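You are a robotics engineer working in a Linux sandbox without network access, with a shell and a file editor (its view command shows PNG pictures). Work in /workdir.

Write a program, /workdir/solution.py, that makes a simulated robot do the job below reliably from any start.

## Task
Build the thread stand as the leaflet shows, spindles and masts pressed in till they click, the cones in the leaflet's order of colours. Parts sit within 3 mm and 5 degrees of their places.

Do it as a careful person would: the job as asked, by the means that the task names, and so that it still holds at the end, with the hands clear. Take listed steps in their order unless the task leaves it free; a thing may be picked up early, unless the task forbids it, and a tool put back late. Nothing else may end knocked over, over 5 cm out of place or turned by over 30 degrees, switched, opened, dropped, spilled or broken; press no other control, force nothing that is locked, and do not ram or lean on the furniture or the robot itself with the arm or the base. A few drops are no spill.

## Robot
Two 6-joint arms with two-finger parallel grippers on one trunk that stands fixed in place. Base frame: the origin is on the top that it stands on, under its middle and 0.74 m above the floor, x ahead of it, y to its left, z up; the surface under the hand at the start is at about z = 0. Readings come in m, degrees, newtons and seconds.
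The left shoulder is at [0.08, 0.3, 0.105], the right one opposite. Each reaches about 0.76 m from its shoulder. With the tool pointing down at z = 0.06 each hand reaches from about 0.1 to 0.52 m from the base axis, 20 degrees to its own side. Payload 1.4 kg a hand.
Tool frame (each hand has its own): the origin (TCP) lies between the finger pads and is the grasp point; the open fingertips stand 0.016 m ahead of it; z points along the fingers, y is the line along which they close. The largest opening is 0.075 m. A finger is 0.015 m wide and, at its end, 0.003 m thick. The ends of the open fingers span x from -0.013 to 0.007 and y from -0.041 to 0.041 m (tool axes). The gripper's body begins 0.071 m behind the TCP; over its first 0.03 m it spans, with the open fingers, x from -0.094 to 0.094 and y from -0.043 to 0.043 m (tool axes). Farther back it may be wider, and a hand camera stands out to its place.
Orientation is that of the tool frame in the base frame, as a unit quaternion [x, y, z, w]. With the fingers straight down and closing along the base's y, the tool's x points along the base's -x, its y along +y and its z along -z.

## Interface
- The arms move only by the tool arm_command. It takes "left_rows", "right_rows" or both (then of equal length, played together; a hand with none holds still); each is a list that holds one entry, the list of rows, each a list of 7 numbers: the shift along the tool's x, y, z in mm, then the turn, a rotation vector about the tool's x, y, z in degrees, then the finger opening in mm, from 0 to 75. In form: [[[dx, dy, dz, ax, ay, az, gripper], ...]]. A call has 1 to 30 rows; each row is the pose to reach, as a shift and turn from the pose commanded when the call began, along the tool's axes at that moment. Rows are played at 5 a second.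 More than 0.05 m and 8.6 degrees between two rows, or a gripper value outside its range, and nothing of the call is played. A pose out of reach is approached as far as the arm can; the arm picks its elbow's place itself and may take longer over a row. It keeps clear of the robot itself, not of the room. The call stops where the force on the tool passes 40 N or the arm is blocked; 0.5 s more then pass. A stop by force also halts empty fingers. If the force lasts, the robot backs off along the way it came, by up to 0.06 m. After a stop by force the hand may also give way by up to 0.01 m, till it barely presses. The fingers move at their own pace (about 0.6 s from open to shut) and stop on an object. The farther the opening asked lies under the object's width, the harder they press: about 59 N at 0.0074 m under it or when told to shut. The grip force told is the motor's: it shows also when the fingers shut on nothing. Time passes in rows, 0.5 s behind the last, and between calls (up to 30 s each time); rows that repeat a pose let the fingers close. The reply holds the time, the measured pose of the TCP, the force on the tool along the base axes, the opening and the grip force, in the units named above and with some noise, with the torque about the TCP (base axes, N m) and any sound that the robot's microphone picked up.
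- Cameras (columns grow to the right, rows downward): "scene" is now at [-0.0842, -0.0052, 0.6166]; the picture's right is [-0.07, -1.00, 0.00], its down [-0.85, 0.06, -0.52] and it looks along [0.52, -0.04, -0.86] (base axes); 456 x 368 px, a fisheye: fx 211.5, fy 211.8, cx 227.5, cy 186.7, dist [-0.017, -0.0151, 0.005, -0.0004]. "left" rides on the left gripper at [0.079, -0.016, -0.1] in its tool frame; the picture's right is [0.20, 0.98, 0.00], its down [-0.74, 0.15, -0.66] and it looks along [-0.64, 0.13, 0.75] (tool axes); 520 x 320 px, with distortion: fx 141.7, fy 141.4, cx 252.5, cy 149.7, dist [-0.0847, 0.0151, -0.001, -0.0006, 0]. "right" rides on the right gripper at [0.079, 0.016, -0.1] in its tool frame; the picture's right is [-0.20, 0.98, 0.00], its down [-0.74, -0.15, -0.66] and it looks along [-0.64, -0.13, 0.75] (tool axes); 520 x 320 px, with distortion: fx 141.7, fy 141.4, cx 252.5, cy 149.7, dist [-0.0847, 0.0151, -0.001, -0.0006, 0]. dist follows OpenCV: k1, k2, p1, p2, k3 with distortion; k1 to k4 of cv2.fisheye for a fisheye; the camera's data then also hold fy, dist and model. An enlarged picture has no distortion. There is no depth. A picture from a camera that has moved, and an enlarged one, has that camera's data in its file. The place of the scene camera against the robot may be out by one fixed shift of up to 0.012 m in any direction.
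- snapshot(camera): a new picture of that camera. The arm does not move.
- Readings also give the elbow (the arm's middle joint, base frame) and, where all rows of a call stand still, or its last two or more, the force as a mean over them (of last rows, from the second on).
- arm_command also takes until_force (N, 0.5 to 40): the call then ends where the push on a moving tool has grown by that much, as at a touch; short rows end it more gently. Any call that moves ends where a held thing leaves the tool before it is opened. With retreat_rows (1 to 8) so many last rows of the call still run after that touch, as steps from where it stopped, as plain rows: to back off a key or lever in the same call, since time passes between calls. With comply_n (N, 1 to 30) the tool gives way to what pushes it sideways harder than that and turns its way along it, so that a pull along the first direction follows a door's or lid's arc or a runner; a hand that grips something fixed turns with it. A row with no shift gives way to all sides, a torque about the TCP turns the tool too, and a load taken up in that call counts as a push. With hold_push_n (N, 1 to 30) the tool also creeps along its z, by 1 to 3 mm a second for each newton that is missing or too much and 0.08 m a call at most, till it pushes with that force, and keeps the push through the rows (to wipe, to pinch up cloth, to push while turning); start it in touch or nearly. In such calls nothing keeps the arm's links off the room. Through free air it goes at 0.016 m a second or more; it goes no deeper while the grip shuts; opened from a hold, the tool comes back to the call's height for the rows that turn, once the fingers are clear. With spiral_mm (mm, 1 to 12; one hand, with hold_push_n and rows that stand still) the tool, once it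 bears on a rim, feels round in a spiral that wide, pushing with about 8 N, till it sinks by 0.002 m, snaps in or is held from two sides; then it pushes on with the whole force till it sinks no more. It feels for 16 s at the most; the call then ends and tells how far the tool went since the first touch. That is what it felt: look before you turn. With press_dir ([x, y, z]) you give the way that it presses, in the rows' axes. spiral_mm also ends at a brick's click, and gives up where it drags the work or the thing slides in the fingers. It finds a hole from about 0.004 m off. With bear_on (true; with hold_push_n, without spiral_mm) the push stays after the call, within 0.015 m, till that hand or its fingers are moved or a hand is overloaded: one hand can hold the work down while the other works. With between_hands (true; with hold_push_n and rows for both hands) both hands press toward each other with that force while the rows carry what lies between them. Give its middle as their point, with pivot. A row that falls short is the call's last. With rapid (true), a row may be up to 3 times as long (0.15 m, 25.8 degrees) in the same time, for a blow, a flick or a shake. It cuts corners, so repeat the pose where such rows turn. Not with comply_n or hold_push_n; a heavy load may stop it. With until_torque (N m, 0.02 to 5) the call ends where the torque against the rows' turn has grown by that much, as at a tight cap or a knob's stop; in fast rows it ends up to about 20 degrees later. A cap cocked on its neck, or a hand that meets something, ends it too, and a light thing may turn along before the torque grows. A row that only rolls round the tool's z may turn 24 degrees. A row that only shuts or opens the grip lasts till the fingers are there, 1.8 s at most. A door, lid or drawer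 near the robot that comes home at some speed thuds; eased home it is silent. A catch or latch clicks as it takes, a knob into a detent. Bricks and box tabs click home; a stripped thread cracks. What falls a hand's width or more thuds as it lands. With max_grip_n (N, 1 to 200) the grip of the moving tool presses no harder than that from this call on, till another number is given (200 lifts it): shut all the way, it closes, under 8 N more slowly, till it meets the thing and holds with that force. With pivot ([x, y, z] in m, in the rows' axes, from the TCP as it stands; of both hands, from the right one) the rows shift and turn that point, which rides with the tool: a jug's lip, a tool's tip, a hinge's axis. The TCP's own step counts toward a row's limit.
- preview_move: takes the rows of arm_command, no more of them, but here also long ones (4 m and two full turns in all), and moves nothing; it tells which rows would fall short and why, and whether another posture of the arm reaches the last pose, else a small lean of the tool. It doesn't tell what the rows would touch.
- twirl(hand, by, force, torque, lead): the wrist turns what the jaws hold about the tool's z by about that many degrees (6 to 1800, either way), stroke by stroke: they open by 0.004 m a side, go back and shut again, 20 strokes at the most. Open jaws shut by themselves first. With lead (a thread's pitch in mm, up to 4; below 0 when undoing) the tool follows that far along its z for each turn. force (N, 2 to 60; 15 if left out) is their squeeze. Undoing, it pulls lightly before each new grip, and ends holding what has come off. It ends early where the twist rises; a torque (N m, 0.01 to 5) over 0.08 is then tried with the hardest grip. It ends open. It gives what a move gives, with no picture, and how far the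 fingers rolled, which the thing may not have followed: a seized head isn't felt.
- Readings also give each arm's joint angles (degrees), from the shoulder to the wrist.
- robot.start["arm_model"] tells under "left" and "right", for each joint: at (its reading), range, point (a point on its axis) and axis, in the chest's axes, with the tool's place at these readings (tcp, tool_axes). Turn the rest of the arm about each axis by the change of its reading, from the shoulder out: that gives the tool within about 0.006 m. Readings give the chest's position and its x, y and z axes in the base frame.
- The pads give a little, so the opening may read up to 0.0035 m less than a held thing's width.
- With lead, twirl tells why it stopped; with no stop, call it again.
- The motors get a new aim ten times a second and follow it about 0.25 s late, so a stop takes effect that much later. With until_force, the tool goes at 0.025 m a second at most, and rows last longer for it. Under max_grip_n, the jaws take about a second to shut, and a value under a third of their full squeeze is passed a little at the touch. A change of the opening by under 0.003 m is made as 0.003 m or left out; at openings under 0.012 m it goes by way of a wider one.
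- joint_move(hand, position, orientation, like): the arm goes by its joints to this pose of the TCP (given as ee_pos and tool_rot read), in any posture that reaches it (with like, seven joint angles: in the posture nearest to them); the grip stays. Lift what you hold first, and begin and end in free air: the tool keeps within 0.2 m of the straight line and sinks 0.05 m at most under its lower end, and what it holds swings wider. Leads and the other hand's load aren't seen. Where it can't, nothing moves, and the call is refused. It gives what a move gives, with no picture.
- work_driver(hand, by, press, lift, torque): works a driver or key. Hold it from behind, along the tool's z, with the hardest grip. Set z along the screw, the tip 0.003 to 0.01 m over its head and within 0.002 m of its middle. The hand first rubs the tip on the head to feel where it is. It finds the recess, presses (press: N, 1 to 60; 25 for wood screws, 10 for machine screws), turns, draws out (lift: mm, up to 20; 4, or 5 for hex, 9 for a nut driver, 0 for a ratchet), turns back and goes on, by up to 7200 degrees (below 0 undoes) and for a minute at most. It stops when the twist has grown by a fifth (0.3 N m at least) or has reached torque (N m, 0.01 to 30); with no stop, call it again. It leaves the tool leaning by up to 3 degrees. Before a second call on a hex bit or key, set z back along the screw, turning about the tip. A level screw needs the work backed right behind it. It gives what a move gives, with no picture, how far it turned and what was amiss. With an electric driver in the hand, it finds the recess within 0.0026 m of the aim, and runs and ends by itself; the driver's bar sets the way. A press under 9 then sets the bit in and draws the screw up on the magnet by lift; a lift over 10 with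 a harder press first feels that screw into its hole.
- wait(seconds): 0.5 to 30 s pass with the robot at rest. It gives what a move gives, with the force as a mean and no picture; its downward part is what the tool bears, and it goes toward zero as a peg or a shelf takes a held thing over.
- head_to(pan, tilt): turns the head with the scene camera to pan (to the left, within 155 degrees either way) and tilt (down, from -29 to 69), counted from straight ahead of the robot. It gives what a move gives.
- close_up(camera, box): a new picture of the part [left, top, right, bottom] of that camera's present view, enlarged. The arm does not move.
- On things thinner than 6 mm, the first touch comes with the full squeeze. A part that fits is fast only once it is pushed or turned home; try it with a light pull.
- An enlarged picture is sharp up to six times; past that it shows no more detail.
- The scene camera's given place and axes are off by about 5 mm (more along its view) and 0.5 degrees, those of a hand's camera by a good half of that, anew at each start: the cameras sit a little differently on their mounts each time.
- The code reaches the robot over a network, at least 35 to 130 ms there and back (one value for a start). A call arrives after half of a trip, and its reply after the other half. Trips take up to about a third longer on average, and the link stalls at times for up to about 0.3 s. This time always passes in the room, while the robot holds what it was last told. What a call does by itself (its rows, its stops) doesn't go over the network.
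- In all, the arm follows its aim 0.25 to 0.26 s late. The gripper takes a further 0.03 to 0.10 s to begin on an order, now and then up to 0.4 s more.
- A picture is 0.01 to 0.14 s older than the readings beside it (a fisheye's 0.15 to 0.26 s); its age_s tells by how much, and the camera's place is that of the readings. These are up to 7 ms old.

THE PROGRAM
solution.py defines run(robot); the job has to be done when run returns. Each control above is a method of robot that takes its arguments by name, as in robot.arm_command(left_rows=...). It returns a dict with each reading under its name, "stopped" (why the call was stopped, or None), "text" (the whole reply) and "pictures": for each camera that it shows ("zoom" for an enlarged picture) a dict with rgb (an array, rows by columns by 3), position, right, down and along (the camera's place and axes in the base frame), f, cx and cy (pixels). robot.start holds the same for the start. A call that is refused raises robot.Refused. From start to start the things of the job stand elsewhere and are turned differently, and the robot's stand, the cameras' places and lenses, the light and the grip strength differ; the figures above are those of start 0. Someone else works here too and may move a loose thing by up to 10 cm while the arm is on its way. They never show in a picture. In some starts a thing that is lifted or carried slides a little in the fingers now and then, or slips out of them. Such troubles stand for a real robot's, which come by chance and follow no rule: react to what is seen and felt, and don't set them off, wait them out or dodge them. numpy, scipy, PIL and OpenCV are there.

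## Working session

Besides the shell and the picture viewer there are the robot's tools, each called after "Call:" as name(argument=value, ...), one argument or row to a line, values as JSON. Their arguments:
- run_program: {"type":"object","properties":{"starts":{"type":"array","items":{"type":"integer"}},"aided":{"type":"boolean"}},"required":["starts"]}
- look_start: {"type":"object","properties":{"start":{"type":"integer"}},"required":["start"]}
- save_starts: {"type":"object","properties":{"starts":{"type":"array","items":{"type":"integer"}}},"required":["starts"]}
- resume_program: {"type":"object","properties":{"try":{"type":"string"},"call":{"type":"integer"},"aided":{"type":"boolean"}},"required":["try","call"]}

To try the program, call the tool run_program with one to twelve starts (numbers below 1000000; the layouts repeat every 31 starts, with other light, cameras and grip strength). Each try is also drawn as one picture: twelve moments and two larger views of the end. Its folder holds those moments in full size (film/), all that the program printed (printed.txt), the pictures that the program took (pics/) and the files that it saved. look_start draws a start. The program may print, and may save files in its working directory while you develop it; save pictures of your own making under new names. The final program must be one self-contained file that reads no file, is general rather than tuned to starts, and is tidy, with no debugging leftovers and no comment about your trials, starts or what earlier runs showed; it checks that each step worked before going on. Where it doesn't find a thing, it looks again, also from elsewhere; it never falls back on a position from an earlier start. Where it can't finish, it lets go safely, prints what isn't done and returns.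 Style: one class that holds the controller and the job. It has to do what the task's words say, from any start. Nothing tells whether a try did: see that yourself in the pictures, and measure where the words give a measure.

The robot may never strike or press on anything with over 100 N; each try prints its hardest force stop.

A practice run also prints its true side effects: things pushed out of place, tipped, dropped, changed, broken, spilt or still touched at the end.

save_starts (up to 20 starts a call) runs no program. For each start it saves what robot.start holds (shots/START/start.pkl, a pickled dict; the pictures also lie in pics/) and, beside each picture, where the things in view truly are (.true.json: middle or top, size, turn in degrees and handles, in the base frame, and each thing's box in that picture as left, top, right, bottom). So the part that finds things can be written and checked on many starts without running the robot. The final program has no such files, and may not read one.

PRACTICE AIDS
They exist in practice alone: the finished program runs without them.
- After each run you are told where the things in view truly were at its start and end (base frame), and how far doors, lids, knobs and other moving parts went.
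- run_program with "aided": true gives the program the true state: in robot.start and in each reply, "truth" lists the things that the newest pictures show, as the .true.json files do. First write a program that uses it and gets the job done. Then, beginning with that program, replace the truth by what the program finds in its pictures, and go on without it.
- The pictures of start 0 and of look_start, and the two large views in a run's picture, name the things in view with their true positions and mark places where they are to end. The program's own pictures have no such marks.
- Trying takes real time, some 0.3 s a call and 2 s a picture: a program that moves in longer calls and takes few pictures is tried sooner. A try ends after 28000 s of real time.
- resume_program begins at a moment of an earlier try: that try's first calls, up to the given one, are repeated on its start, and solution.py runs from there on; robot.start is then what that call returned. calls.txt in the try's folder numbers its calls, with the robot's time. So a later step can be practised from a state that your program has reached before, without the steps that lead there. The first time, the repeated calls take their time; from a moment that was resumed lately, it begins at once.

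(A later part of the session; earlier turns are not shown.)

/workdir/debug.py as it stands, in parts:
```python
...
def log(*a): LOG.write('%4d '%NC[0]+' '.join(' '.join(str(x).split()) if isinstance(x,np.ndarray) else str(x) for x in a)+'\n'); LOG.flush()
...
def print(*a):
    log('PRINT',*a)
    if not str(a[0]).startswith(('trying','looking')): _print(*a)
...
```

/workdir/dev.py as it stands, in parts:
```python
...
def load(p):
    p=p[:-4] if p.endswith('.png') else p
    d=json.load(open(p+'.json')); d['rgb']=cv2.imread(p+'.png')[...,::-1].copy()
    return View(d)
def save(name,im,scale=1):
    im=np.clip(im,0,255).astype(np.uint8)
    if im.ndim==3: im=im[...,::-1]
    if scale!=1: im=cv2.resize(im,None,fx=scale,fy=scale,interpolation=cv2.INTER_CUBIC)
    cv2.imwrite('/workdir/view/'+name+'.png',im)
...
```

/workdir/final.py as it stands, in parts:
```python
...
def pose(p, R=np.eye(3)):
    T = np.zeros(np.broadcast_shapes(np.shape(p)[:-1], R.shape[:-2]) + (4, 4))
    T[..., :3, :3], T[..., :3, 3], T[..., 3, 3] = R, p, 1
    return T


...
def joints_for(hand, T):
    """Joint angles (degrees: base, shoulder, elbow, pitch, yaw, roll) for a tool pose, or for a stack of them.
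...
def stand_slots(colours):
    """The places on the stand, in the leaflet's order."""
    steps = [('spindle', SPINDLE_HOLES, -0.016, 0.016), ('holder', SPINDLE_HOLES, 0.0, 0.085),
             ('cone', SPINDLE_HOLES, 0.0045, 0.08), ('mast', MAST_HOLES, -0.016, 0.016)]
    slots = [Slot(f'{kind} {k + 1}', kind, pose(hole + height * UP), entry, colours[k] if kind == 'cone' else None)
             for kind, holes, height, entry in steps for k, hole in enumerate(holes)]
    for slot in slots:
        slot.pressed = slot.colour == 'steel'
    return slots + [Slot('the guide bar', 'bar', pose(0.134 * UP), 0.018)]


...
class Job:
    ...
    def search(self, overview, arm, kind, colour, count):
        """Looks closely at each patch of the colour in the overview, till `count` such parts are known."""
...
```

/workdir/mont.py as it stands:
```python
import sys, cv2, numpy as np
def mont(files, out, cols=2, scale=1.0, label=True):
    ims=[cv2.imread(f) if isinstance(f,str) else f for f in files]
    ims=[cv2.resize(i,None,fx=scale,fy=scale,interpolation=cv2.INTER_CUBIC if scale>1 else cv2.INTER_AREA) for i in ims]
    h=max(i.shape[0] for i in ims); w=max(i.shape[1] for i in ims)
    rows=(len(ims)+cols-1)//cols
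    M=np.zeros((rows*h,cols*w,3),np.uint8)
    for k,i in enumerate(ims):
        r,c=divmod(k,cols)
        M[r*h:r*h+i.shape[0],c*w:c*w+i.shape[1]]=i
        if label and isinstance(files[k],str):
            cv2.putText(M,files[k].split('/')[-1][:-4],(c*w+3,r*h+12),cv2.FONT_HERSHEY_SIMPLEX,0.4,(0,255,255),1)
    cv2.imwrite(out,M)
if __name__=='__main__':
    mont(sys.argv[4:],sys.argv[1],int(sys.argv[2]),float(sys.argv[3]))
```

```bash
cd /workdir; for s in 19 12 4; do echo "-- $s"; grep TRIAL runs/016_start$s/log.txt | sed 's/  */ /g; s/TRIAL //; s/the guide //; s/glide \[[^]]*\] //' | cut -c6-130; done
```

```text
-- 19
mast 1 off [0. 0.] aim [-0.1 0.6 5.6] dip [-0.9 -0.8 -2.1] IN calls 21
mast 1 off [0. 0.] aim [1. 1.4 3.3] dip [ 1. 2.4 -1.5] miss calls 16
mast 1 off [0. 0.] aim [1. 0.8 3.8] dip [ 1. 1.6 -2.2] miss calls 21
mast 1 off [0. 0.] aim [ 0.4 -0. 4. ] dip [-0.8 -0.6 -3.1] IN calls 16
mast 1 off [0. 0.] aim [0.1 0.3 2.2] dip [ 0.1 -0.4 -3.5] IN calls 10
mast 1 off [ 2. -1.3] aim [ 2.1 -0.6 3.7] dip [ 1.1 -1.1 -0.1] miss calls 18
mast 1 off [-0.4 1.5] aim [0.4 3.1 3.9] dip [ 0.4 3.4 -2.2] miss calls 21
mast 1 off [-1.1 -2.1] aim [-0. -1.1 5.1] dip [-0.3 -2.8 -1. ] IN calls 49
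mast 1 off [1.5 0.5] aim [1.6 1.5 5.3] dip [ 1.4 -0.5 0.1] miss calls 21
mast 1 off [-2.2 0.9] aim [-1.3 2.2 2.5] dip [-1. 2.1 -2.4] miss calls 19
mast 1 off [ 0.7 -1.4] aim [ 1.2 -0.3 4.8] dip [ 1. -0.1 -2.1] miss calls 15
mast 1 off [0.7 2.3] aim [1.5 2.9 4.9] dip [ 1.6 4. -0.6] miss calls 22
mast 1 off [-1.4 -0.8] aim [-1. 0.1 2.9] dip [-1.3 -0.7 -3. ] IN calls 18
mast 1 off [ 2.3 -0.5] aim [2.9 0.2 3.5] dip [ 3.7 0.1 -0.5] miss calls 17
mast 2 off [0. 0.] aim [2.2 0.5 4.4] dip [ 0.3 1.9 -2.9] miss calls 15
mast 2 off [0. 0.] aim [ 1.7 -0.7 4. ] dip [-0.1 -0.3 -6.1] IN calls 10
mast 2 off [0. 0.] aim [ 1.5 -0.2 7. ] dip [-0.7 -0.7 -2.3] IN calls 25
mast 2 off [0. 0.] aim [1. 0.5 4.8] dip [-0.6 0.5 -3.1] IN calls 17
mast 2 off [0. 0.] aim [1.3 0.5 4.5] dip [-0.3 0.8 -4.6] IN calls 20
mast 2 off [ 2. -1.3] aim [ 4. -1.6 3.2] dip [ 2.9 -1.6 -2.1] miss calls 20
mast 2 off [-0.4 1.5] aim [1.8 1.8 4.2] dip [ 0.4 2.5 -2.3] miss calls 14
mast 2 off [-1.1 -2.1] aim [ 0.4 -2.2 5.9] dip [-1.5 -2.5 -0.9] miss calls 17
mast 2 off [1.5 0.5] aim [3.2 1. 3.8] dip [ 1.6 1.7 -2.2] miss calls 15
mast 2 off [-2.2 0.9] aim [-0.9 0.3 3.2] dip [-2.5 -0.1 -2.2] miss calls 10
mast 2 off [ 0.7 -1.4] aim [ 2. -2.1 4.3] dip [ 1.2 -1.9 -1.2] miss calls 20
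mast 2 off [0.7 2.3] aim [2.3 1.6 2.5] dip [ 0.8 1.5 -2.2] miss calls 24
mast 2 off [-1.4 -0.8] aim [-0. -1. 5.1] dip [-1.7 -1.6 -1.8] miss calls 17
mast 2 off [ 2.3 -0.5] aim [ 3.2 -0.8 2.3] dip [ 2.5 -0.8 -2.8] miss calls 32
bar off [0. 0.] aim [-1.4 0.2 4.5 -1.2 0.2 2.2] dip [-0.5 -1.3 -7.7 -0.2 -1.3 -5.3] IN calls 22
bar off [0. 0.] aim [-1.1 1.1 6.3 -0.8 1.1 6.4] dip [ 0. -0.3 -5.7 -0.1 -0.4 -2. ] IN calls 43
bar off [0. 0.] aim [-1. -0.1 8.8 -0.7 -0.1 6. ] dip [-0.5 -1.3 -1.2 -0.1 -1.3 -0.1] IN calls 40
bar off [0. 0.] aim [-1.6 0.9 7.3 -1.2 0.8 5.3] dip [ 0.4 -0.4 -10.7 1.6 -0.5 -6.4] IN calls 19
bar off [0. 0.] aim [-1.2 0.5 6.9 -0.8 0.5 3.8] dip [-0.1 -0.8 -9.7 0.5 -0.8 -6.8] IN calls 31
bar off [ 2. -1.3] aim [ 1.5 -0.2 10.2 0.8 -0.2 7.1] dip [ 3. -1. -9.4 2.4 -1.1 -4.9] IN calls 22
bar off [-0.4 1.5] aim [0.7 1.8 7.1 0.1 1.8 3.7] dip [ 1.8 2.2 -0.9 1. 2.2 -1.3] miss calls 52
bar off [-1.1 -2.1] aim [-2.5 -1.1 7.4 -2.5 -1.1 3.4] dip [-0.2 -2.8 -0. -1. -2.8 -1.5] miss calls 21
bar off [1.5 0.5] aim [0.4 1.7 8.4 0.3 1.7 6.1] dip [ 3.6 -1.8 1.9 3.3 -1.8 -0.6] miss calls 47
bar off [-2.2 0.9] aim [-3.7 1.6 6.6 -3.5 1.6 3.4] dip [-3.8 -0.1 0.8 -3.7 -0.1 -1. ] miss calls 28
bar off [ 0.7 -1.4] aim [ 0.2 -1. 5.9 -0.8 -1. 3. ] dip [ 2.3 -3.3 -2.1 2.1 -3.3 -3.6] IN calls 33
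bar off [0.7 2.3] aim [-0.1 2.8 6.1 -0.2 2.8 4.5] dip [ 0.5 0.5 -2.4 1.2 0.5 -2.2] IN calls 24
bar off [-1.4 -0.8] aim [-2. -0.3 5.6 -2.5 -0.3 3. ] dip [-1.3 -1.1 1.4 -1.9 -1.1 -0.2] miss calls 19
bar off [ 2.3 -0.5] aim [0.9 0.1 7. 1. 0.1 5.1] dip [ 2. -0.6 -2.3 1.9 -0.6 -1.5] miss calls 43
-- 12
ast 1 off [0. 0.] aim [0.1 1.2 3. ] dip [-0.1 1.6 -0.4] miss calls 10
mast 1 off [0. 0.] aim [0.7 1.3 4. ] dip [ 0.6 1.2 -1.3] miss calls 18
mast 1 off [0. 0.] aim [0.8 0.3 3.3] dip [-1.3 -2. -5.6] IN calls 14
mast 1 off [0. 0.] aim [0.3 0.4 3.9] dip [-0.9 -1. -4.8] IN calls 20
mast 1 off [0. 0.] aim [1.2 0.2 2. ] dip [ 0.7 0.7 -1.5] miss calls 15
mast 1 off [ 2. -1.3] aim [ 2.9 -0.6 4.2] dip [ 4.6 1.5 -1.1] miss calls 15
mast 1 off [-0.4 1.5] aim [0.3 2.2 4. ] dip [-0.9 2.6 -1.2] miss calls 19
mast 1 off [-1.1 -2.1] aim [-0.7 -1.5 6.3] dip [-1.2 -2. -0.5] IN calls 15
mast 1 off [1.5 0.5] aim [2.3 0.9 3.8] dip [ 4. 1.3 -0.7] miss calls 25
mast 1 off [-2.2 0.9] aim [-1. 1.7 5.9] dip [-0.7 1.4 0.1] miss calls 19
mast 1 off [ 0.7 -1.4] aim [ 1.3 -0.4 2.8] dip [ 1.8 0.1 -0.8] miss calls 21
mast 1 off [0.7 2.3] aim [1.2 2.6 3.8] dip [ 2. 3.2 -0.5] miss calls 17
mast 1 off [-1.4 -0.8] aim [ 0.1 -0.2 2.6] dip [-1.1 -1. -4.7] IN calls 19
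mast 1 off [ 2.3 -0.5] aim [2.8 0.2 6.1] dip [ 2.7 -0.8 -0.1] miss calls 17
mast 2 off [0. 0.] aim [1.3 0.1 5.3] dip [-1.4 0.4 -4.1] IN calls 27
mast 2 off [0. 0.] aim [2. 0.2 6.5] dip [-0.1 0.3 -1.7] IN calls 14
mast 2 off [0. 0.] aim [ 0.8 -0.8 7.3] dip [-0.5 0.3 -0.1] IN calls 20
mast 2 off [0. 0.] aim [ 1.3 -0.2 6.4] dip [-0.1 -0.1 -1.8] IN calls 42
mast 2 off [0. 0.] aim [1.6 0.1 6.7] dip [-1. 0.7 -3.8] IN calls 20
mast 2 off [ 2. -1.3] aim [ 4.2 -1. 5.9] dip [ 2.9 0. -1.4] miss calls 20
mast 2 off [-0.4 1.5] aim [1.6 1.2 7.5] dip [ 0.1 1.3 -0.4] IN calls 20
mast 2 off [-1.1 -2.1] aim [-0.3 -2.2 7.7] dip [-2.1 -2.4 0. ] miss calls 20
mast 2 off [1.5 0.5] aim [3.7 0.3 6. ] dip [ 3.3 0.3 -0.3] miss calls 15
mast 2 off [-2.2 0.9] aim [-0.7 -0.2 5.7] dip [-1.6 0. -2.2] IN calls 20
mast 2 off [ 0.7 -1.4] aim [ 1.9 -1.7 5.4] dip [ 0.4 -1.6 -0.6] miss calls 14
mast 2 off [0.7 2.3] aim [2.6 1.9 6.4] dip [ 3.2 3.4 -0.8] miss calls 31
mast 2 off [-1.4 -0.8] aim [-0.7 -1. 5.7] dip [-2.2 -1.2 0.5] IN calls 19
mast 2 off [ 2.3 -0.5] aim [ 3.8 -1.1 5.6] dip [ 3. -0.9 -0.8] miss calls 26
bar off [0. 0.] aim [-1.3 0.4 9.5 -0.6 0.4 5.1] dip [-0.8 -1.2 1.9 -0.2 -1.2 -0.5] miss calls 21
bar off [0. 0.] aim [-1.1 0.6 4.6 -0.5 0.6 2.9] dip [ 1.3 -1.2 -9.7 1.3 -1.2 -6.5] IN calls 33
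bar off [0. 0.] aim [-0.5 1.1 5.7 -1. 1.1 4.3] dip [ 0.7 -0.5 -8.4 0.2 -0.5 -5.6] IN calls 17
bar off [0. 0.] aim [-0.4 1. 5.6 -1.7 1. 3. ] dip [-0.4 -0.6 -6.3 -0.8 -0.6 -4.8] IN calls 17
bar off [0. 0.] aim [-0.4 1.5 6.9 -1.3 1.5 5.5] dip [ 0.7 0.4 -1.6 0.7 0.4 -0.8] IN calls 27
bar off [ 2. -1.3] aim [ 1.8 -1. 9.6 1.5 -1. 5.5] dip [ 2.1 -2. -2.8 2.1 -2. -2.4] IN calls 37
bar off [-0.4 1.5] aim [-1.5 1.8 7.7 -1.3 1.8 5. ] dip [-0.6 1.1 -2.4 -1. 1.1 -2.3] miss calls 26
bar off [-1.1 -2.1] aim [-1.4 -1.4 8.1 -2. -1.5 4.2] dip [ 0.5 -2.6 -1.5 -0.6 -2.6 -2.2] miss calls 26
bar off [1.5 0.5] aim [0. 1. 6.8 0.9 1. 3. ] dip [-0.2 0.6 -0.9 1.1 0.5 -1.9] miss calls 44
bar off [-2.2 0.9] aim [-2.5 1.8 6. -3.4 1.8 2.8] dip [-1.4 1.3 -0.3 -3.3 1.4 -1.2] miss calls 19
bar off [ 0.7 -1.4] aim [ 0.6 -0.5 6.9 -0. -0.5 3. ] dip [-0.3 -2.4 0.1 1.8 -2.4 -2. ] miss calls 20
bar off [0.7 2.3] aim [-0.3 2.7 6.5 -0.2 2.7 3.1] dip [ 1.6 1.9 -1. 1.1 1.9 -2.3] miss calls 21
bar off [-1.4 -0.8] aim [-2.8 -0.1 7.9 -2.2 -0.2 3.5] dip [-0.2 -2. 2.7 -0.9 -2.1 -1. ] miss calls 44
bar off [ 2.3 -0.5] aim [ 1.3 -0.2 5.1 1.6 -0.2 3.9] dip [ 2.2 -0.8 -1. 2.2 -0.8 -0.5] miss calls 28
-- 4
mast 1 off [0. 0.] aim [0.7 1.1 3.2] dip [ 1.5 1.3 -0.6] miss calls 15
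mast 1 off [0. 0.] aim [0.5 0.5 3.3] dip [-0.7 -0.4 -3.7] IN calls 14
mast 1 off [0. 0.] aim [0.2 1.5 3.4] dip [ 0.2 0.7 -2.1] IN calls 21
mast 1 off [0. 0.] aim [0.1 0.9 3.1] dip [-1. 0.4 -2.3] IN calls 16
mast 1 off [0. 0.] aim [0.3 0.2 2.9] dip [-0.2 0. -1.7] IN calls 28
mast 1 off [ 2. -1.3] aim [ 2.9 -0.5 4.1] dip [ 3.1 0.3 -1.4] miss calls 19
mast 1 off [-0.4 1.5] aim [-0.6 1.6 5.8] dip [-1.4 0.3 -1. ] IN calls 29
mast 1 off [-1.1 -2.1] aim [-0.1 -1.3 6.4] dip [-1.4 -1.5 -0.1] miss calls 31
mast 1 off [1.5 0.5] aim [2. 0.6 6.4] dip [ 1.8 0.8 -0.7] miss calls 21
mast 1 off [-2.2 0.9] aim [-2.1 2.4 3.6] dip [-2.1 2. -0.2] miss calls 19
mast 1 off [ 0.7 -1.4] aim [ 1.7 -0.6 5.1] dip [ 2.6 -1.5 -1.2] miss calls 17
mast 1 off [0.7 2.3] aim [0.5 3.4 3.9] dip [ 0.2 3.7 -0.2] miss calls 17
mast 1 off [-1.4 -0.8] aim [-1.4 0.3 2.7] dip [-0.4 0. -2.9] IN calls 15
mast 1 off [ 2.3 -0.5] aim [3.3 0.1 5.1] dip [3.4 1.3 0.3] miss calls 15
mast 2 off [0. 0.] aim [1.4 0.4 3.8] dip [-0.6 -0.6 -6.1] IN calls 14
mast 2 off [0. 0.] aim [1.6 0.4 3. ] dip [ 1. 0.5 -1.6] miss calls 15
mast 2 off [0. 0.] aim [ 1.8 -0. 3. ] dip [-0.9 -0.9 -6.5] IN calls 15
mast 2 off [0. 0.] aim [ 1.5 -0.2 4.7] dip [-0.6 0.5 -5.1] IN calls 20
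mast 2 off [0. 0.] aim [1.8 0.6 4.8] dip [-0.4 0.2 -4.9] IN calls 20
mast 2 off [ 2. -1.3] aim [ 3.7 -1.3 3.6] dip [ 3.1 -1.3 -0.7] miss calls 16
mast 2 off [-0.4 1.5] aim [1. 2.6 5. ] dip [-0.2 2.5 -1.5] miss calls 20
mast 2 off [-1.1 -2.1] aim [ 0.4 -1.5 5.2] dip [-1.4 -1.2 -1.5] miss calls 20
mast 2 off [1.5 0.5] aim [3.3 1.1 5.7] dip [ 1.7 1.1 -1. ] miss calls 20
mast 2 off [-2.2 0.9] aim [-0.6 1.8 4.1] dip [-2. 2. -1.5] miss calls 17
mast 2 off [ 0.7 -1.4] aim [ 2.2 -1.2 5.5] dip [ 0.6 -1.6 -1.5] miss calls 29
mast 2 off [0.7 2.3] aim [2.8 2.6 4.6] dip [ 1.2 1.6 -1.9] miss calls 14
mast 2 off [-1.4 -0.8] aim [ 0.1 -0.8 5.3] dip [-0.8 -0.4 -3.5] IN calls 20
mast 2 off [ 2.3 -0.5] aim [ 4.2 -1.1 5.9] dip [ 2.3 -1.5 -1.8] miss calls 10
bar off [0. 0.] aim [-0.8 0.3 6.4 -0.9 0.3 3.4] dip [ 0.1 -1. -6.5 -0.7 -1. -4.6] IN calls 18
bar off [0. 0.] aim [ 0.1 0.7 6. -0.8 0.7 4.7] dip [ 1.8 -0.4 -5.3 0.7 -0.4 -2.8] IN calls 49
bar off [0. 0.] aim [-1.1 0.8 8.6 -0.3 0.7 2.8] dip [-1.9 1. -5.3 -0.3 1. -5.4] IN calls 22
bar off [0. 0.] aim [-0.7 0.8 6.9 -0.2 0.8 2.5] dip [ 1.2 -0.8 -3.5 1.8 -0.8 -4.9] IN calls 16
bar off [0. 0.] aim [-0.1 1.1 4.9 -1.3 1.1 3.1] dip [-1.1 -0.7 -7.6 -1. -0.7 -5.1] IN calls 38
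bar off [ 2. -1.3] aim [ 1.8 -0. 5.5 1.3 -0. 4. ] dip [ 5.6 -3. 0.2 3.3 -3. -1.2] miss calls 20
bar off [-0.4 1.5] aim [-0.8 2.2 6.8 -1.1 2.2 5.1] dip [-0.4 0.6 -3.9 -0.5 0.6 -2.5] IN calls 20
bar off [-1.1 -2.1] aim [-1.7 -1.8 7.2 -2.1 -1.8 4.3] dip [-1.1 -1.9 -3.8 -2. -1.9 -2.2] IN calls 22
bar off [1.5 0.5] aim [1.4 1.6 5.6 0.8 1.6 3. ] dip [ 3.4 0.5 -1.5 2.2 0.5 -2.2] IN calls 24
bar off [-2.2 0.9] aim [-3.6 1.2 7.7 -3.1 1.2 2.9] dip [-3.5 0.9 -0.4 -3.4 0.9 -2. ] miss calls 20
bar off [ 0.7 -1.4] aim [ 0.5 -0.9 6. -0.1 -0.9 3.8] dip [ 1.6 -2.1 -5.4 0.9 -2.1 -4.1] IN calls 44
bar off [0.7 2.3] aim [-0.6 3.1 6.7 0.3 3. 2.5] dip [ 0. 1.7 -1.1 1.1 1.7 -3.2] miss calls 22
bar off [-1.4 -0.8] aim [-2.3 -0.4 8.8 -2.6 -0.4 6.7] dip [ 0.9 -1.5 -2.8 -0.9 -1.5 -1.5] IN calls 50
bar off [ 2.3 -0.5] aim [1.2 0.1 8.3 2. 0.1 4.5] dip [ 1.3 -0.7 -2.2 3.1 -0.7 -2.8] miss calls 27
bar off [0. 0.] aim [-0.5 0.6 8.7 -1.8 0.5 5. ] dip [-0.1 -0.1 -0.5 -0.2 -0.1 -1.8] miss calls 20
bar off [0. 0.] aim [-0.7 0.3 6.8 -0.8 0.3 4. ] dip [ 0. -1.3 -0.8 0.8 -1.3 -2.8] miss calls 20
bar off [0. 0.] aim [-0.3 0.4 6.4 -1. 0.4 4.6] dip [-0.1 -0.5 -4.6 0.1 -0.5 -2.9] miss calls 28
bar off [0. 0.] aim [-1.5 0.5 7.3 -0.9 0.5 5.4] dip [-0. -0.3 -3.4 0.9 -0.3 -2.3] miss calls 28
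bar off [0. 0.] aim [-0.9 0.5 6.8 -1.2 0.5 4.1] dip [ 1.5 -0.8 1.3 0.7 -0.8 -0.9] miss calls 14
bar off [ 2. -1.3] aim [ 1. -0.4 6.5 1. -0.4 6.1] dip [ 0.2 -1.5 -1.7 2.3 -1.6 -0.4] miss calls 22
```

```bash
cd /workdir && cat > t27.py <<'E'
from dev import *
np.set_printoptions(precision=2,suppress=True,linewidth=220,sign=' ')
for s in (19,12):
  R=pickle.load(open(f'runs/016_start{s}/raw.pkl','rb'))
  for n,name,r,c in R:
    if name=='wait':
        T=pose(r['right_ee_pos'],Rot.from_quat(r['right_tool_rot']).as_matrix()); print(np.array(r['right_ee_pos'])*1000,r['right_tool_rot'],r['right_joint angles'],joints_for('right',T))
    if name=='pic': print('      cam',np.array(r['position'])*1000,np.array(r['along'])*57.3)
E
python3 t27.py
```

```text
[ 365.1   19.   167.8] [-0.549, 0.815, 0.102, 0.155] [45.4, 31.5, 0.0, 54.2, 74.3, 82.1, -21.1] [ 45.38  31.47  54.26  74.31   7.83 -21.17]
      cam [308.2 -76.1 232.5] [ 26.1   43.47 -26.7 ]
[ 365.1   19.   167.8] [-0.549, 0.815, 0.102, 0.155] [45.4, 31.5, 0.0, 54.2, 74.3, 82.1, -21.1] [ 45.38  31.47  54.26  74.31   7.83 -21.17]
      cam [308.2 -76.1 232.5] [ 26.09  43.47 -26.7 ]
[ 365.1   19.1  167.7] [-0.549, 0.815, 0.102, 0.155] [45.4, 31.5, 0.0, 54.2, 74.3, 82.1, -21.1] [ 45.39  31.48  54.27  74.29   7.83 -21.16]
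      cam [308.2 -76.1 232.5] [ 26.09  43.47 -26.71]
[ 365.1   19.1  167.7] [-0.549, 0.815, 0.102, 0.155] [45.4, 31.5, 0.0, 54.2, 74.3, 82.1, -21.1] [ 45.39  31.48  54.27  74.29   7.83 -21.16]
      cam [308.2 -76.1 232.4] [ 26.08  43.47 -26.71]
[ 365.1   19.1  167.6] [-0.549, 0.815, 0.102, 0.155] [45.4, 31.5, 0.0, 54.2, 74.3, 82.1, -21.1] [ 45.39  31.47  54.31  74.26   7.83 -21.16]
      cam [308.2 -76.  232.4] [ 26.08  43.47 -26.72]
[ 365.1   19.1  167.6] [-0.549, 0.815, 0.103, 0.155] [45.4, 31.5, 0.0, 54.2, 74.3, 82.1, -21.1] [ 45.34  31.44  54.36  74.21   7.95 -21.18]
      cam [308.2 -76.  232.4] [ 26.07  43.47 -26.72]
[ 374.1    0.3  158.1] [-0.553, 0.809, 0.125, 0.155] [41.6, 28.2, 0.0, 61.7, 70.1, 78.3, -24.9] [ 41.63  28.31  61.57  70.27  11.8  -25.01]
      cam [321.  -98.3 220.2] [ 24.71  44.91 -25.62]
[ 374.     0.3  158.1] [-0.553, 0.809, 0.125, 0.155] [41.7, 28.2, 0.0, 61.7, 70.1, 78.3, -24.9] [ 41.64  28.29  61.6   70.26  11.8  -25.  ]
      cam [321.  -98.3 220.2] [ 24.7   44.91 -25.62]
[ 374.     0.3  158.1] [-0.553, 0.809, 0.125, 0.155] [41.7, 28.2, 0.0, 61.7, 70.1, 78.3, -24.9] [ 41.64  28.29  61.6   70.26  11.8  -25.  ]
      cam [320.9 -98.3 220.2] [ 24.7   44.91 -25.62]
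[ 373.9    0.3  158.1] [-0.553, 0.809, 0.125, 0.155] [41.7, 28.2, 0.0, 61.8, 70.1, 78.3, -24.9] [ 41.65  28.27  61.63  70.24  11.8  -24.99]
      cam [320.9 -98.3 220.2] [ 24.69  44.91 -25.62]
[ 373.8    0.3  158.1] [-0.553, 0.809, 0.125, 0.155] [41.7, 28.2, 0.0, 61.8, 70.1, 78.3, -24.9] [ 41.66  28.25  61.67  70.23  11.79 -24.98]
      cam [320.8 -98.3 220.2] [ 24.68  44.92 -25.62]
[ 373.8    0.3  158.1] [-0.553, 0.809, 0.125, 0.155] [41.7, 28.2, 0.0, 61.8, 70.1, 78.3, -24.9] [ 41.66  28.25  61.67  70.23  11.79 -24.98]
      cam [320.8 -98.3 220.2] [ 24.68  44.92 -25.62]
```

```bash
cd /workdir && cat > t28.py <<'E'
from dev import *
import re
im=np.full((420,3*420,3),255,np.uint8); cols={19:(0,0,0),12:(0,0,255),4:(0,150,0)}
for s in cols:
    L=[l for l in open(f'runs/016_start{s}/log.txt') if 'TRIAL' in l][:42]
    for l in L:
        k=0 if 'mast 1' in l else 1 if 'mast 2' in l else 2
        a=np.array(re.search(r'aim \[(.*?)\]',l).group(1).split(),float).reshape(-1,3).mean(0)
        slope=[np.array([.12,.125]),np.array([.27,0]),np.array([-.12,.15])][k]
        p=a[:2]-slope*(a[2]+1)
        c=(int(420*k+210-p[1]*50),int(210-p[0]*50))
        cv2.circle(im,c,6,cols[s],-1) if ' IN ' in l else cv2.drawMarker(im,c,cols[s],cv2.MARKER_TILTED_CROSS,10,2)
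for k in range(3):
    for r in (1,2): cv2.circle(im,(420*k+210,210),50*r,(150,150,150),1)
save('m',im)
E
python3 t28.py; grep -n "PRINT\|TRIAL the" runs/016_start4/log.txt | sed -n 14,17p | cut -c1-100; awk '$1>=1100 && $1<=1190' runs/016_start4/log.txt | sed 's/  */ /g' | cut -c1-170 | grep -v reg | head -60
```

```text
699:1153 TRIAL the guide bar off [ 2.3 -0.5] aim [1.2 0.1 8.3 2. 0.1 4.5] dip [ 1.3 -0.7 -2.2 3.1 -0
796:1331 PRINT trying again: the guide bar does not go in
810:1355 TRIAL the guide bar off [0. 0.] aim [-0.5 0.6 8.7 -1.8 0.5 5. ] dip [-0.1 -0.1 -0.5 -0.2 -0
825:1376 TRIAL the guide bar off [0. 0.] aim [-0.7 0.3 6.8 -0.8 0.3 4. ] dip [ 0. -1.3 -0.8 0.8 -1.3
1101 settle 8 [-0.6 -0.3 -2.4 -0.6 -0.3 -3.3]
1104 fit bar d [ 0. 0.2 -0.1] [ 0.1 -0.1 0.1] m 0.73 s 0.84 dr [ 0. 0. -0.] nv 2 c [366.7 -95.3 196.6] lean 0.8 TE [-0.2 0.2 -1.4] 0
1112 settle 8 [-0.8 -0.1 -1.8 -1. -0.1 -2.9]
1115 fit bar d [ 0.2 -0.2 -0. ] [-0.1 -0.1 -0.1] m 0.72 s 0.84 dr [-0.1 -0. -0. ] nv 2 c [367.9 -95.7 196. ] lean 0.6 TE [ 0.9 0.8 -1. ] 0
1123 settle 8 [-0.2 0.4 -1.7 0.2 0.4 -2.5]
1125 glide [365.4 -33.3 194.6] err [ 2. -0.9 4.1 1.7 -0.9 0.4] F [ 2.7 -2. 1.3] w 21.4
1125 TRIAL the guide bar off [-1.4 -0.8] aim [-2.3 -0.4 8.8 -2.6 -0.4 6.7] dip [ 0.9 -1.5 -2.8 -0.9 -1.5 -1.5] glide [ 0.6 -1.7 -4.9 0.4 -1.7 -8.6] IN calls 50
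1126 glide [365.4 -33.3 211.6] err [ 1.1 -0.6 5. 0.8 -0.6 1.4] F [-2.6 1.9 -2.8] w 21.4
1127 AIM the guide bar
1130 fit bar d [ 0.7 1.4 -3.3] [ 3.7 -0.6 0.5] m 0.72 s 0.86 dr [ 0. 0.1 -0. ] nv 2 c [367.8 -96.6 196.3] lean 3.4 TE [ 0.9 -0.1 -0.7] 4
1131 glide [368. -32. 208.] err [-2.2 -1. -4.9 -1.4 -1. -2.7] F [ 2.8 -2.1 -0.2] w 21.4
1134 fit bar d [0.5 0. 0.1] [-0. -0.3 0.2] m 0.71 s 0.86 dr [ 0.2 -0. 0.1] nv 2 c [368.1 -96.6 190. ] lean 0.5 TE [ 0.2 -0.1 -1. ] 1
1135 glide [367.8 -32. 208. ] err [-0.9 0.7 -1. -0.5 0.7 -0.5] F [-0.4 -0.5 -2.7] w 21.4
1137 settle 2 [ 0.4 0.4 -0.9 -0.2 0.4 0.1]
1140 fit bar d [-0.8 -0. -0. ] [ 0. 0.2 -0.3] m 0.72 s 0.87 dr [ 0.1 -0. 0. ] nv 2 c [369. -95.7 194.5] lean 1.1 TE [ 0.1 -0.2 -0.5] 1
1148 settle 8 [ 0.5 0.5 -1.5 -0.7 0.5 -0.2]
1151 fit bar d [ 0.1 0. -0. ] [ 0. -0.1 0. ] m 0.71 s 0.87 dr [ 0.1 -0. 0. ] nv 2 c [370.1 -95.4 194.4] lean 1.3 TE [ 0.1 0.1 -1.6] 1
1153 glide [369.5 -32.9 193.9] err [ 0.7 -1.5 5.2 1.5 -1.5 2.3] F [ 3.3 -1. 1.6] w 21.4
1153 TRIAL the guide bar off [ 2.3 -0.5] aim [1.2 0.1 8.3 2. 0.1 4.5] dip [ 1.3 -0.7 -2.2 3.1 -0.7 -2.8] glide [ 3. -2. -3.8 3.8 -2. -6.7] miss calls 27
1154 glide [369.5 -32.9 210.9] err [-0.2 -0.5 2. 0.7 -0.5 -0.4] F [-2.4 1. -2.9] w 21.4
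1155 AIM the guide bar
1158 fit bar d [ 0.2 0.9 -2.8] [ 3. -0.2 0.2] m 0.68 s 0.87 dr [-0. -0.1 -0. ] nv 2 c [371.1 -96.3 194.3] lean 2.6 TE [ 0.2 0.2 -0.7] 3
1159 glide [366. -31.3 207.5] err [-1.1 -1.9 -5.7 0.2 -1.9 -2.6] F [ 1.8 -1.7 0.7] w 21.4
1162 fit bar d [-0.3 0. 0.3] [-0.1 0.2 -0.1] m 0.67 s 0.86 dr [-0.1 -0.1 0. ] nv 2 c [366.2 -97.1 189.9] lean 0.4 TE [ 0.3 0.4 -1.1] 1
1163 glide [366.1 -31.4 207.3] err [-1.8 -1.8 -2. -0.4 -1.8 -1.1] F [ 1.8 -1.3 0.3] w 21.4
1171 settle 8 [-0.1 0.2 3.5 0.6 0.2 0.6]
1174 fit bar d [-0.1 0. 0.2] [-0.1 -0.1 -0. ] m 0.66 s 0.86 dr [ 0.1 -0.1 0. ] nv 2 c [367.7 -94.7 192.3] lean 1.1 TE [-0.3 -0.2 -0.7] 1
1176 glide [367.5 -32.3 192.1] err [ 2. -2.5 6.2 2.1 -2.5 2.5] F [ 3.3 -1.6 3.1] w 21.8
1177 glide [367.5 -32.3 210.1] err [ 0.2 -0.8 1.8 0.7 -0.8 -1.2] F [-2.2 0.7 -2.3] w 21.8
1178 AIM the guide bar
1181 fit bar d [ 0.1 0.6 -4. ] [ 4.1 0.1 -0. ] m 0.58 s 0.83 dr [-0.1 -0.1 -0. ] nv 2 c [368.6 -96.1 192.1] lean 3.5 TE [-0.4 0.4 -0.9] 4
1182 glide [366. -30.6 206.7] err [ 1.1 -0.5 -3.1 0.4 -0.5 -1.9] F [ 1. -1.8 0.2] w 21.8
1185 fit bar d [0.1 0.4 0.6] [ 0.1 -0.2 0.2] m 0.60 s 0.80 dr [-0.2 -0.3 -0.1] nv 2 c [368.3 -94.8 192.3] lean 0.8 TE [-0.6 0.7 0.3] 1
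```

View /workdir/view/m.png

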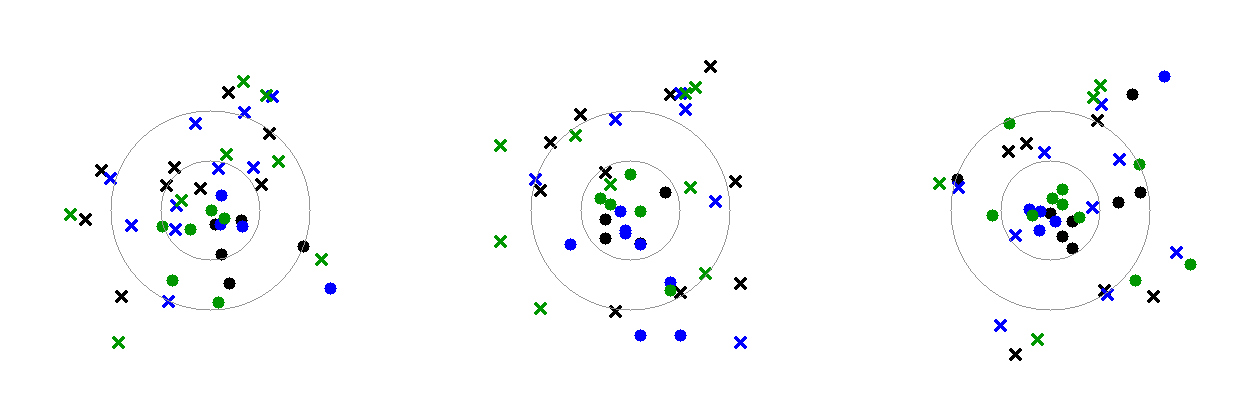

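```bash
cd /workdir && grep -H END runs/01[1-6]_start*/log.txt | python3 -c "
import sys,re
for l in sys.stdin:
    print(l.split('/')[1],[x.strip() for x in l.split('END')[1].split('|') if re.search('mast|bar',x)], [x.strip()[8:] for x in l.split('END')[1].split('|') if re.search('spindle',x)][:2])
" | sed 's/\. / /g;s/\.\]/]/g' | cut -c1-190; grep "insp mast" runs/016_start*/log.txt runs/015_start{0,4,12,14,19}/log.txt | cut -c6-110 | head -40
```

```text
011_start10 [] []
011_start10 [] ['[  3.5 117   51 ] 1']
011_start11 [] []
011_start11 [] []
011_start11 [] []
011_start11 [] []
011_start11 [] []
011_start11 [] []
011_start11 [] []
011_start11 [] ['[-0.5 -0.5 35 ] 0']
011_start11 [] ['[ -0.6 -58.5  35 ] 0']
011_start11 [] ['[  -0.6 -116.6   35 ] 0']
011_start12 [] []
011_start12 [] []
011_start12 [] []
011_start12 [] ['[ -0.5 116   35 ] 0']
011_start12 [] ['[-0.5 58  35 ] 0']
011_start12 [] ['[-0.5  0  35 ] 0']
011_start12 [] ['[ -0.5 -58   35 ] 0']
011_start2 [] []
011_start2 [] []
011_start2 [] []
011_start2 [] []
011_start2 [] []
011_start2 [] []
011_start2 [] []
011_start2 [] []
011_start2 [] []
011_start2 [] []
011_start2 [] []
011_start2 ['guide bar [ -1.5   1  140 ] 0'] []
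011_start2 [] ['[-0.5 58  35 ] 0']
011_start2 [] ['[-0.5  0  35 ] 0']
011_start7 [] []
011_start7 [] ['[  1.5 115   51 ] 1']
012_start10 ['bar [-122 0 -6] 0', 'mast [ 81 -244 74] 7'] ['[ 1 116 35] 0', '[ 1 58 35] 0']
012_start11 ['bar [ 0 -2 140] 0', 'mast [ 1 154 68] 1'] ['[ 0 -0 35] 0', '[ 0 -59 35] 0']
012_start12 ['bar [-183 51 -19] 10', 'mast [ 0 155 69] 0', 'mast [ 1 -155 68] 0'] ['[ 0 116 35] 0', '[ 0 58 35] 0']
012_start2 ['bar [ 1 -2 140] 0', 'mast [ -1 154 68] 0'] ['[ -1 116 35] 0', '[ 0 58 35] 0']
014_start0 ['bar [-86 41 -13] 90', 'mast [ -15 -236 12] 90'] ['[ 1 116 35] 0', '[ 1 58 35] 0']
014_start1 ['bar [ 0 -1 140] 0', 'mast [ 0 155 68] 0'] ['[ 1 116 35] 0', '[ 0 58 35] 0']
014_start10 ['bar [ 1 1 140] 1'] ['[ 0 116 35] 0', '[ 0 58 35] 0']
014_start12 ['bar [-183 51 -19] 10', 'mast [ 83 -250 74] 0', 'mast [ 125 -250 74] 0'] ['[ 0 116 35] 0', '[ 0 58 35] 0']
014_start14 ['bar [ 0 -0 140] 0'] ['[ 1 116 35] 0', '[ 1 58 35] 0']
014_start18 ['bar [ 1 0 140] 0'] ['[ 1 116 35] 0', '[ 1 58 35] 0']
014_start19 ['bar [-168 -23 -18] 0', 'mast [ 49 -266 12] 90', 'mast [ -1 154 68] 0'] ['[ -1 115 35] 0', '[ 0 57 35] 0']
014_start4 ['bar [ 1 0 140] 0'] ['[ 1 116 35] 0', '[ 1 58 35] 0']
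014_start7 ['bar [ 2 -1 140] 0', 'mast [ 1 155 68] 0'] ['[ 1 116 35] 0', '[ 1 58 35] 0']
015_start0 ['bar [-60 -4 6] 0', 'mast [ 3 153 68] 2'] ['[ 0 116 35] 0', '[ 0 58 35] 0']
015_start12 ['bar [ 1 -2 140] 0', 'mast [ 0 155 68] 0', 'mast [ 0 -155 68] 0'] ['[ 0 116 35] 0', '[ 0 58 35] 0']
015_start14 ['bar [ 0 -0 140] 0'] ['[ 1 116 35] 0', '[ 1 58 35] 0']
015_start19 ['bar [ 0 0 140] 0', 'mast [ -1 154 68] 0', 'mast [ 2 -156 68] 0'] ['[ -1 115 35] 0', '[ 0 57 35] 0']
015_start2 ['bar [-156 28 -13] 4'] ['[-250 233 -27] 90', '[-91 -12 -9] 76']
015_start3 ['bar [-105 -1 -6] 0'] ['[ -23 -143 3] 90', '[-28 208 -8] 75']
015_start4 ['bar [ 0 -2 140] 0'] ['[ 1 116 35] 0', '[ 1 58 35] 0']
015_start6 ['bar [-183 -21 -19] 6'] ['[-27 76 3] 90', '[-18 200 -7] 73']
015_start8 ['bar [-123 -0 -6] 0'] ['[-112 191 -21] 90', '[-214 -163 -24] 94']
016_start12 ['bar [ 3 -2 142] 1', 'mast [ 2 154 68] 2'] ['[-124 -250 41] 0', '[ -82 -250 41] 0']
016_start19 ['bar [ 1 -3 142] 1', 'mast [ 1 153 68] 1'] ['[-121 -251 41] 0', '[ -79 -251 41] 0']
016_start4 ['bar [ 0 0 156] 4'] ['[-124 -250 41] 0', '[ -82 -250 41] 0']
016_start12/log.txt: 376    insp mast d [-0.1 0.4 -0.3] lean 0.8 match 0.65 seen 0.76
016_start12/log.txt: 741    insp mast d [0. 0. 0.] lean 0.0 match 0.64 seen 0.80
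016_start12/log.txt: 741    insp mast d [0.3 0.4 0.4] lean 0.2 match 0.66 seen 0.78
016_start19/log.txt: 530    insp mast d [-0.1 -0.2 -1.3] lean 0.5 match 0.65 seen 0.74
016_start19/log.txt: 835    insp mast d [-0. 0. 0.6] lean 0.0 match 0.68 seen 0.80
016_start19/log.txt: 835    insp mast d [-0.4 -0.7 0.3] lean 0.5 match 0.68 seen 0.79
016_start4/log.txt: 408    insp mast d [ 0.2 -0.1 1. ] lean 0.5 match 0.64 seen 0.80
016_start4/log.txt: 726    insp mast d [-0. 0. -0.1] lean 0.5 match 0.70 seen 0.75
016_start4/log.txt: 726    insp mast d [ 0.1 -0. 0.5] lean 0.4 match 0.62 seen 0.79
015_start0/log.txt: 706    insp mast d [0.1 0.6 0.8] lean 0.5 match 0.73 seen 0.80
015_start0/log.txt: 753    insp mast d [0.2 0.3 1.1] lean 0.7 match 0.72 seen 0.79
015_start0/log.txt: 753    insp mast d [-0. -0.1 0.5] lean 0.2 match 0.66 seen 0.78
015_start0/log.txt: 822    insp mast d [0.1 0.6 0.8] lean 0.6 match 0.72 seen 0.46
015_start0/log.txt: 822    insp mast d [0.3 0.3 0.7] lean 0.8 match 0.61 seen 0.49
015_start0/log.txt: 892    insp mast d [0. 0.6 0.9] lean 0.7 match 0.70 seen 0.46
015_start0/log.txt: 892    insp mast d [0.2 0.1 0.7] lean 0.7 match 0.65 seen 0.50
015_start0/log.txt: 911    insp mast d [0. 0.5 0.9] lean 0.6 match 0.74 seen 0.79
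015_start0/log.txt: 911    insp mast d [0.1 0.1 0.5] lean 0.5 match 0.68 seen 0.78
015_start0/log.txt: 919    insp mast d [0.1 0.5 0.9] lean 0.6 match 0.74 seen 0.79
015_start0/log.txt: 919    insp mast d [0.1 0.1 0.3] lean 0.6 match 0.69 seen 0.79
015_start0/log.txt: 941    insp mast d [0.1 0.5 0.9] lean 0.6 match 0.74 seen 0.79
015_start0/log.txt: 941    insp mast d [0.1 0.1 0.5] lean 0.8 match 0.68 seen 0.79
015_start0/log.txt: 949    insp mast d [0. 0.5 0.9] lean 0.6 match 0.74 seen 0.80
015_start0/log.txt: 949    insp mast d [0.1 0.1 0.3] lean 0.4 match 0.68 seen 0.78
015_start0/log.txt: 999    insp mast d [0.1 0.4 1.1] lean 0.8 match 0.74 seen 0.79
015_start0/log.txt: 999    insp mast d [-0.1 0.1 -0.9] lean 0.4 match 0.66 seen 0.74
015_start0/log.txt:1378    insp mast d [ 0.7 -2.2 2.6] lean 1.8 match 0.73 seen 0.80
015_start0/log.txt:1378    insp mast d [-0.2 -0.5 0.4] lean 0.4 match 0.66 seen 0.78
015_start0/log.txt:1428    insp mast d [ 0.5 -1.9 1. ] lean 1.6 match 0.71 seen 0.47
015_start0/log.txt:1428    insp mast d [ 0. -0.3 1. ] lean 0.5 match 0.64 seen 0.49
015_start0/log.txt:1460    insp mast d [ 0.6 -2. 2.5] lean 1.7 match 0.73 seen 0.79
015_start0/log.txt:1460    insp mast d [-0. -0.5 0.5] lean 0.5 match 0.67 seen 0.79
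015_start4/log.txt: 687    insp mast d [0. 0.5 0.6] lean 0.4 match 0.66 seen 0.80
015_start4/log.txt: 725    insp mast d [0. 0.5 0.2] lean 0.5 match 0.69 seen 0.78
015_start4/log.txt: 725    insp mast d [ 0.1 -0. 0.8] lean 0.6 match 0.69 seen 0.79
015_start4/log.txt: 799    insp mast d [ 0.1 -0.1 0.6] lean 0.5 match 0.70 seen 0.46
015_start4/log.txt: 799    insp mast d [-0.1 -0.5 1. ] lean 0.5 match 0.69 seen 0.48
015_start12/log.txt: 717    insp mast d [0.2 0.1 1.6] lean 0.1 match 0.70 seen 0.81
015_start12/log.txt: 854    insp mast d [0.1 0. 1.2] lean 0.3 match 0.72 seen 0.79
015_start12/log.txt: 854    insp mast d [ 0. -0.2 0.5] lean 0.3 match 0.68 seen 0.79
```

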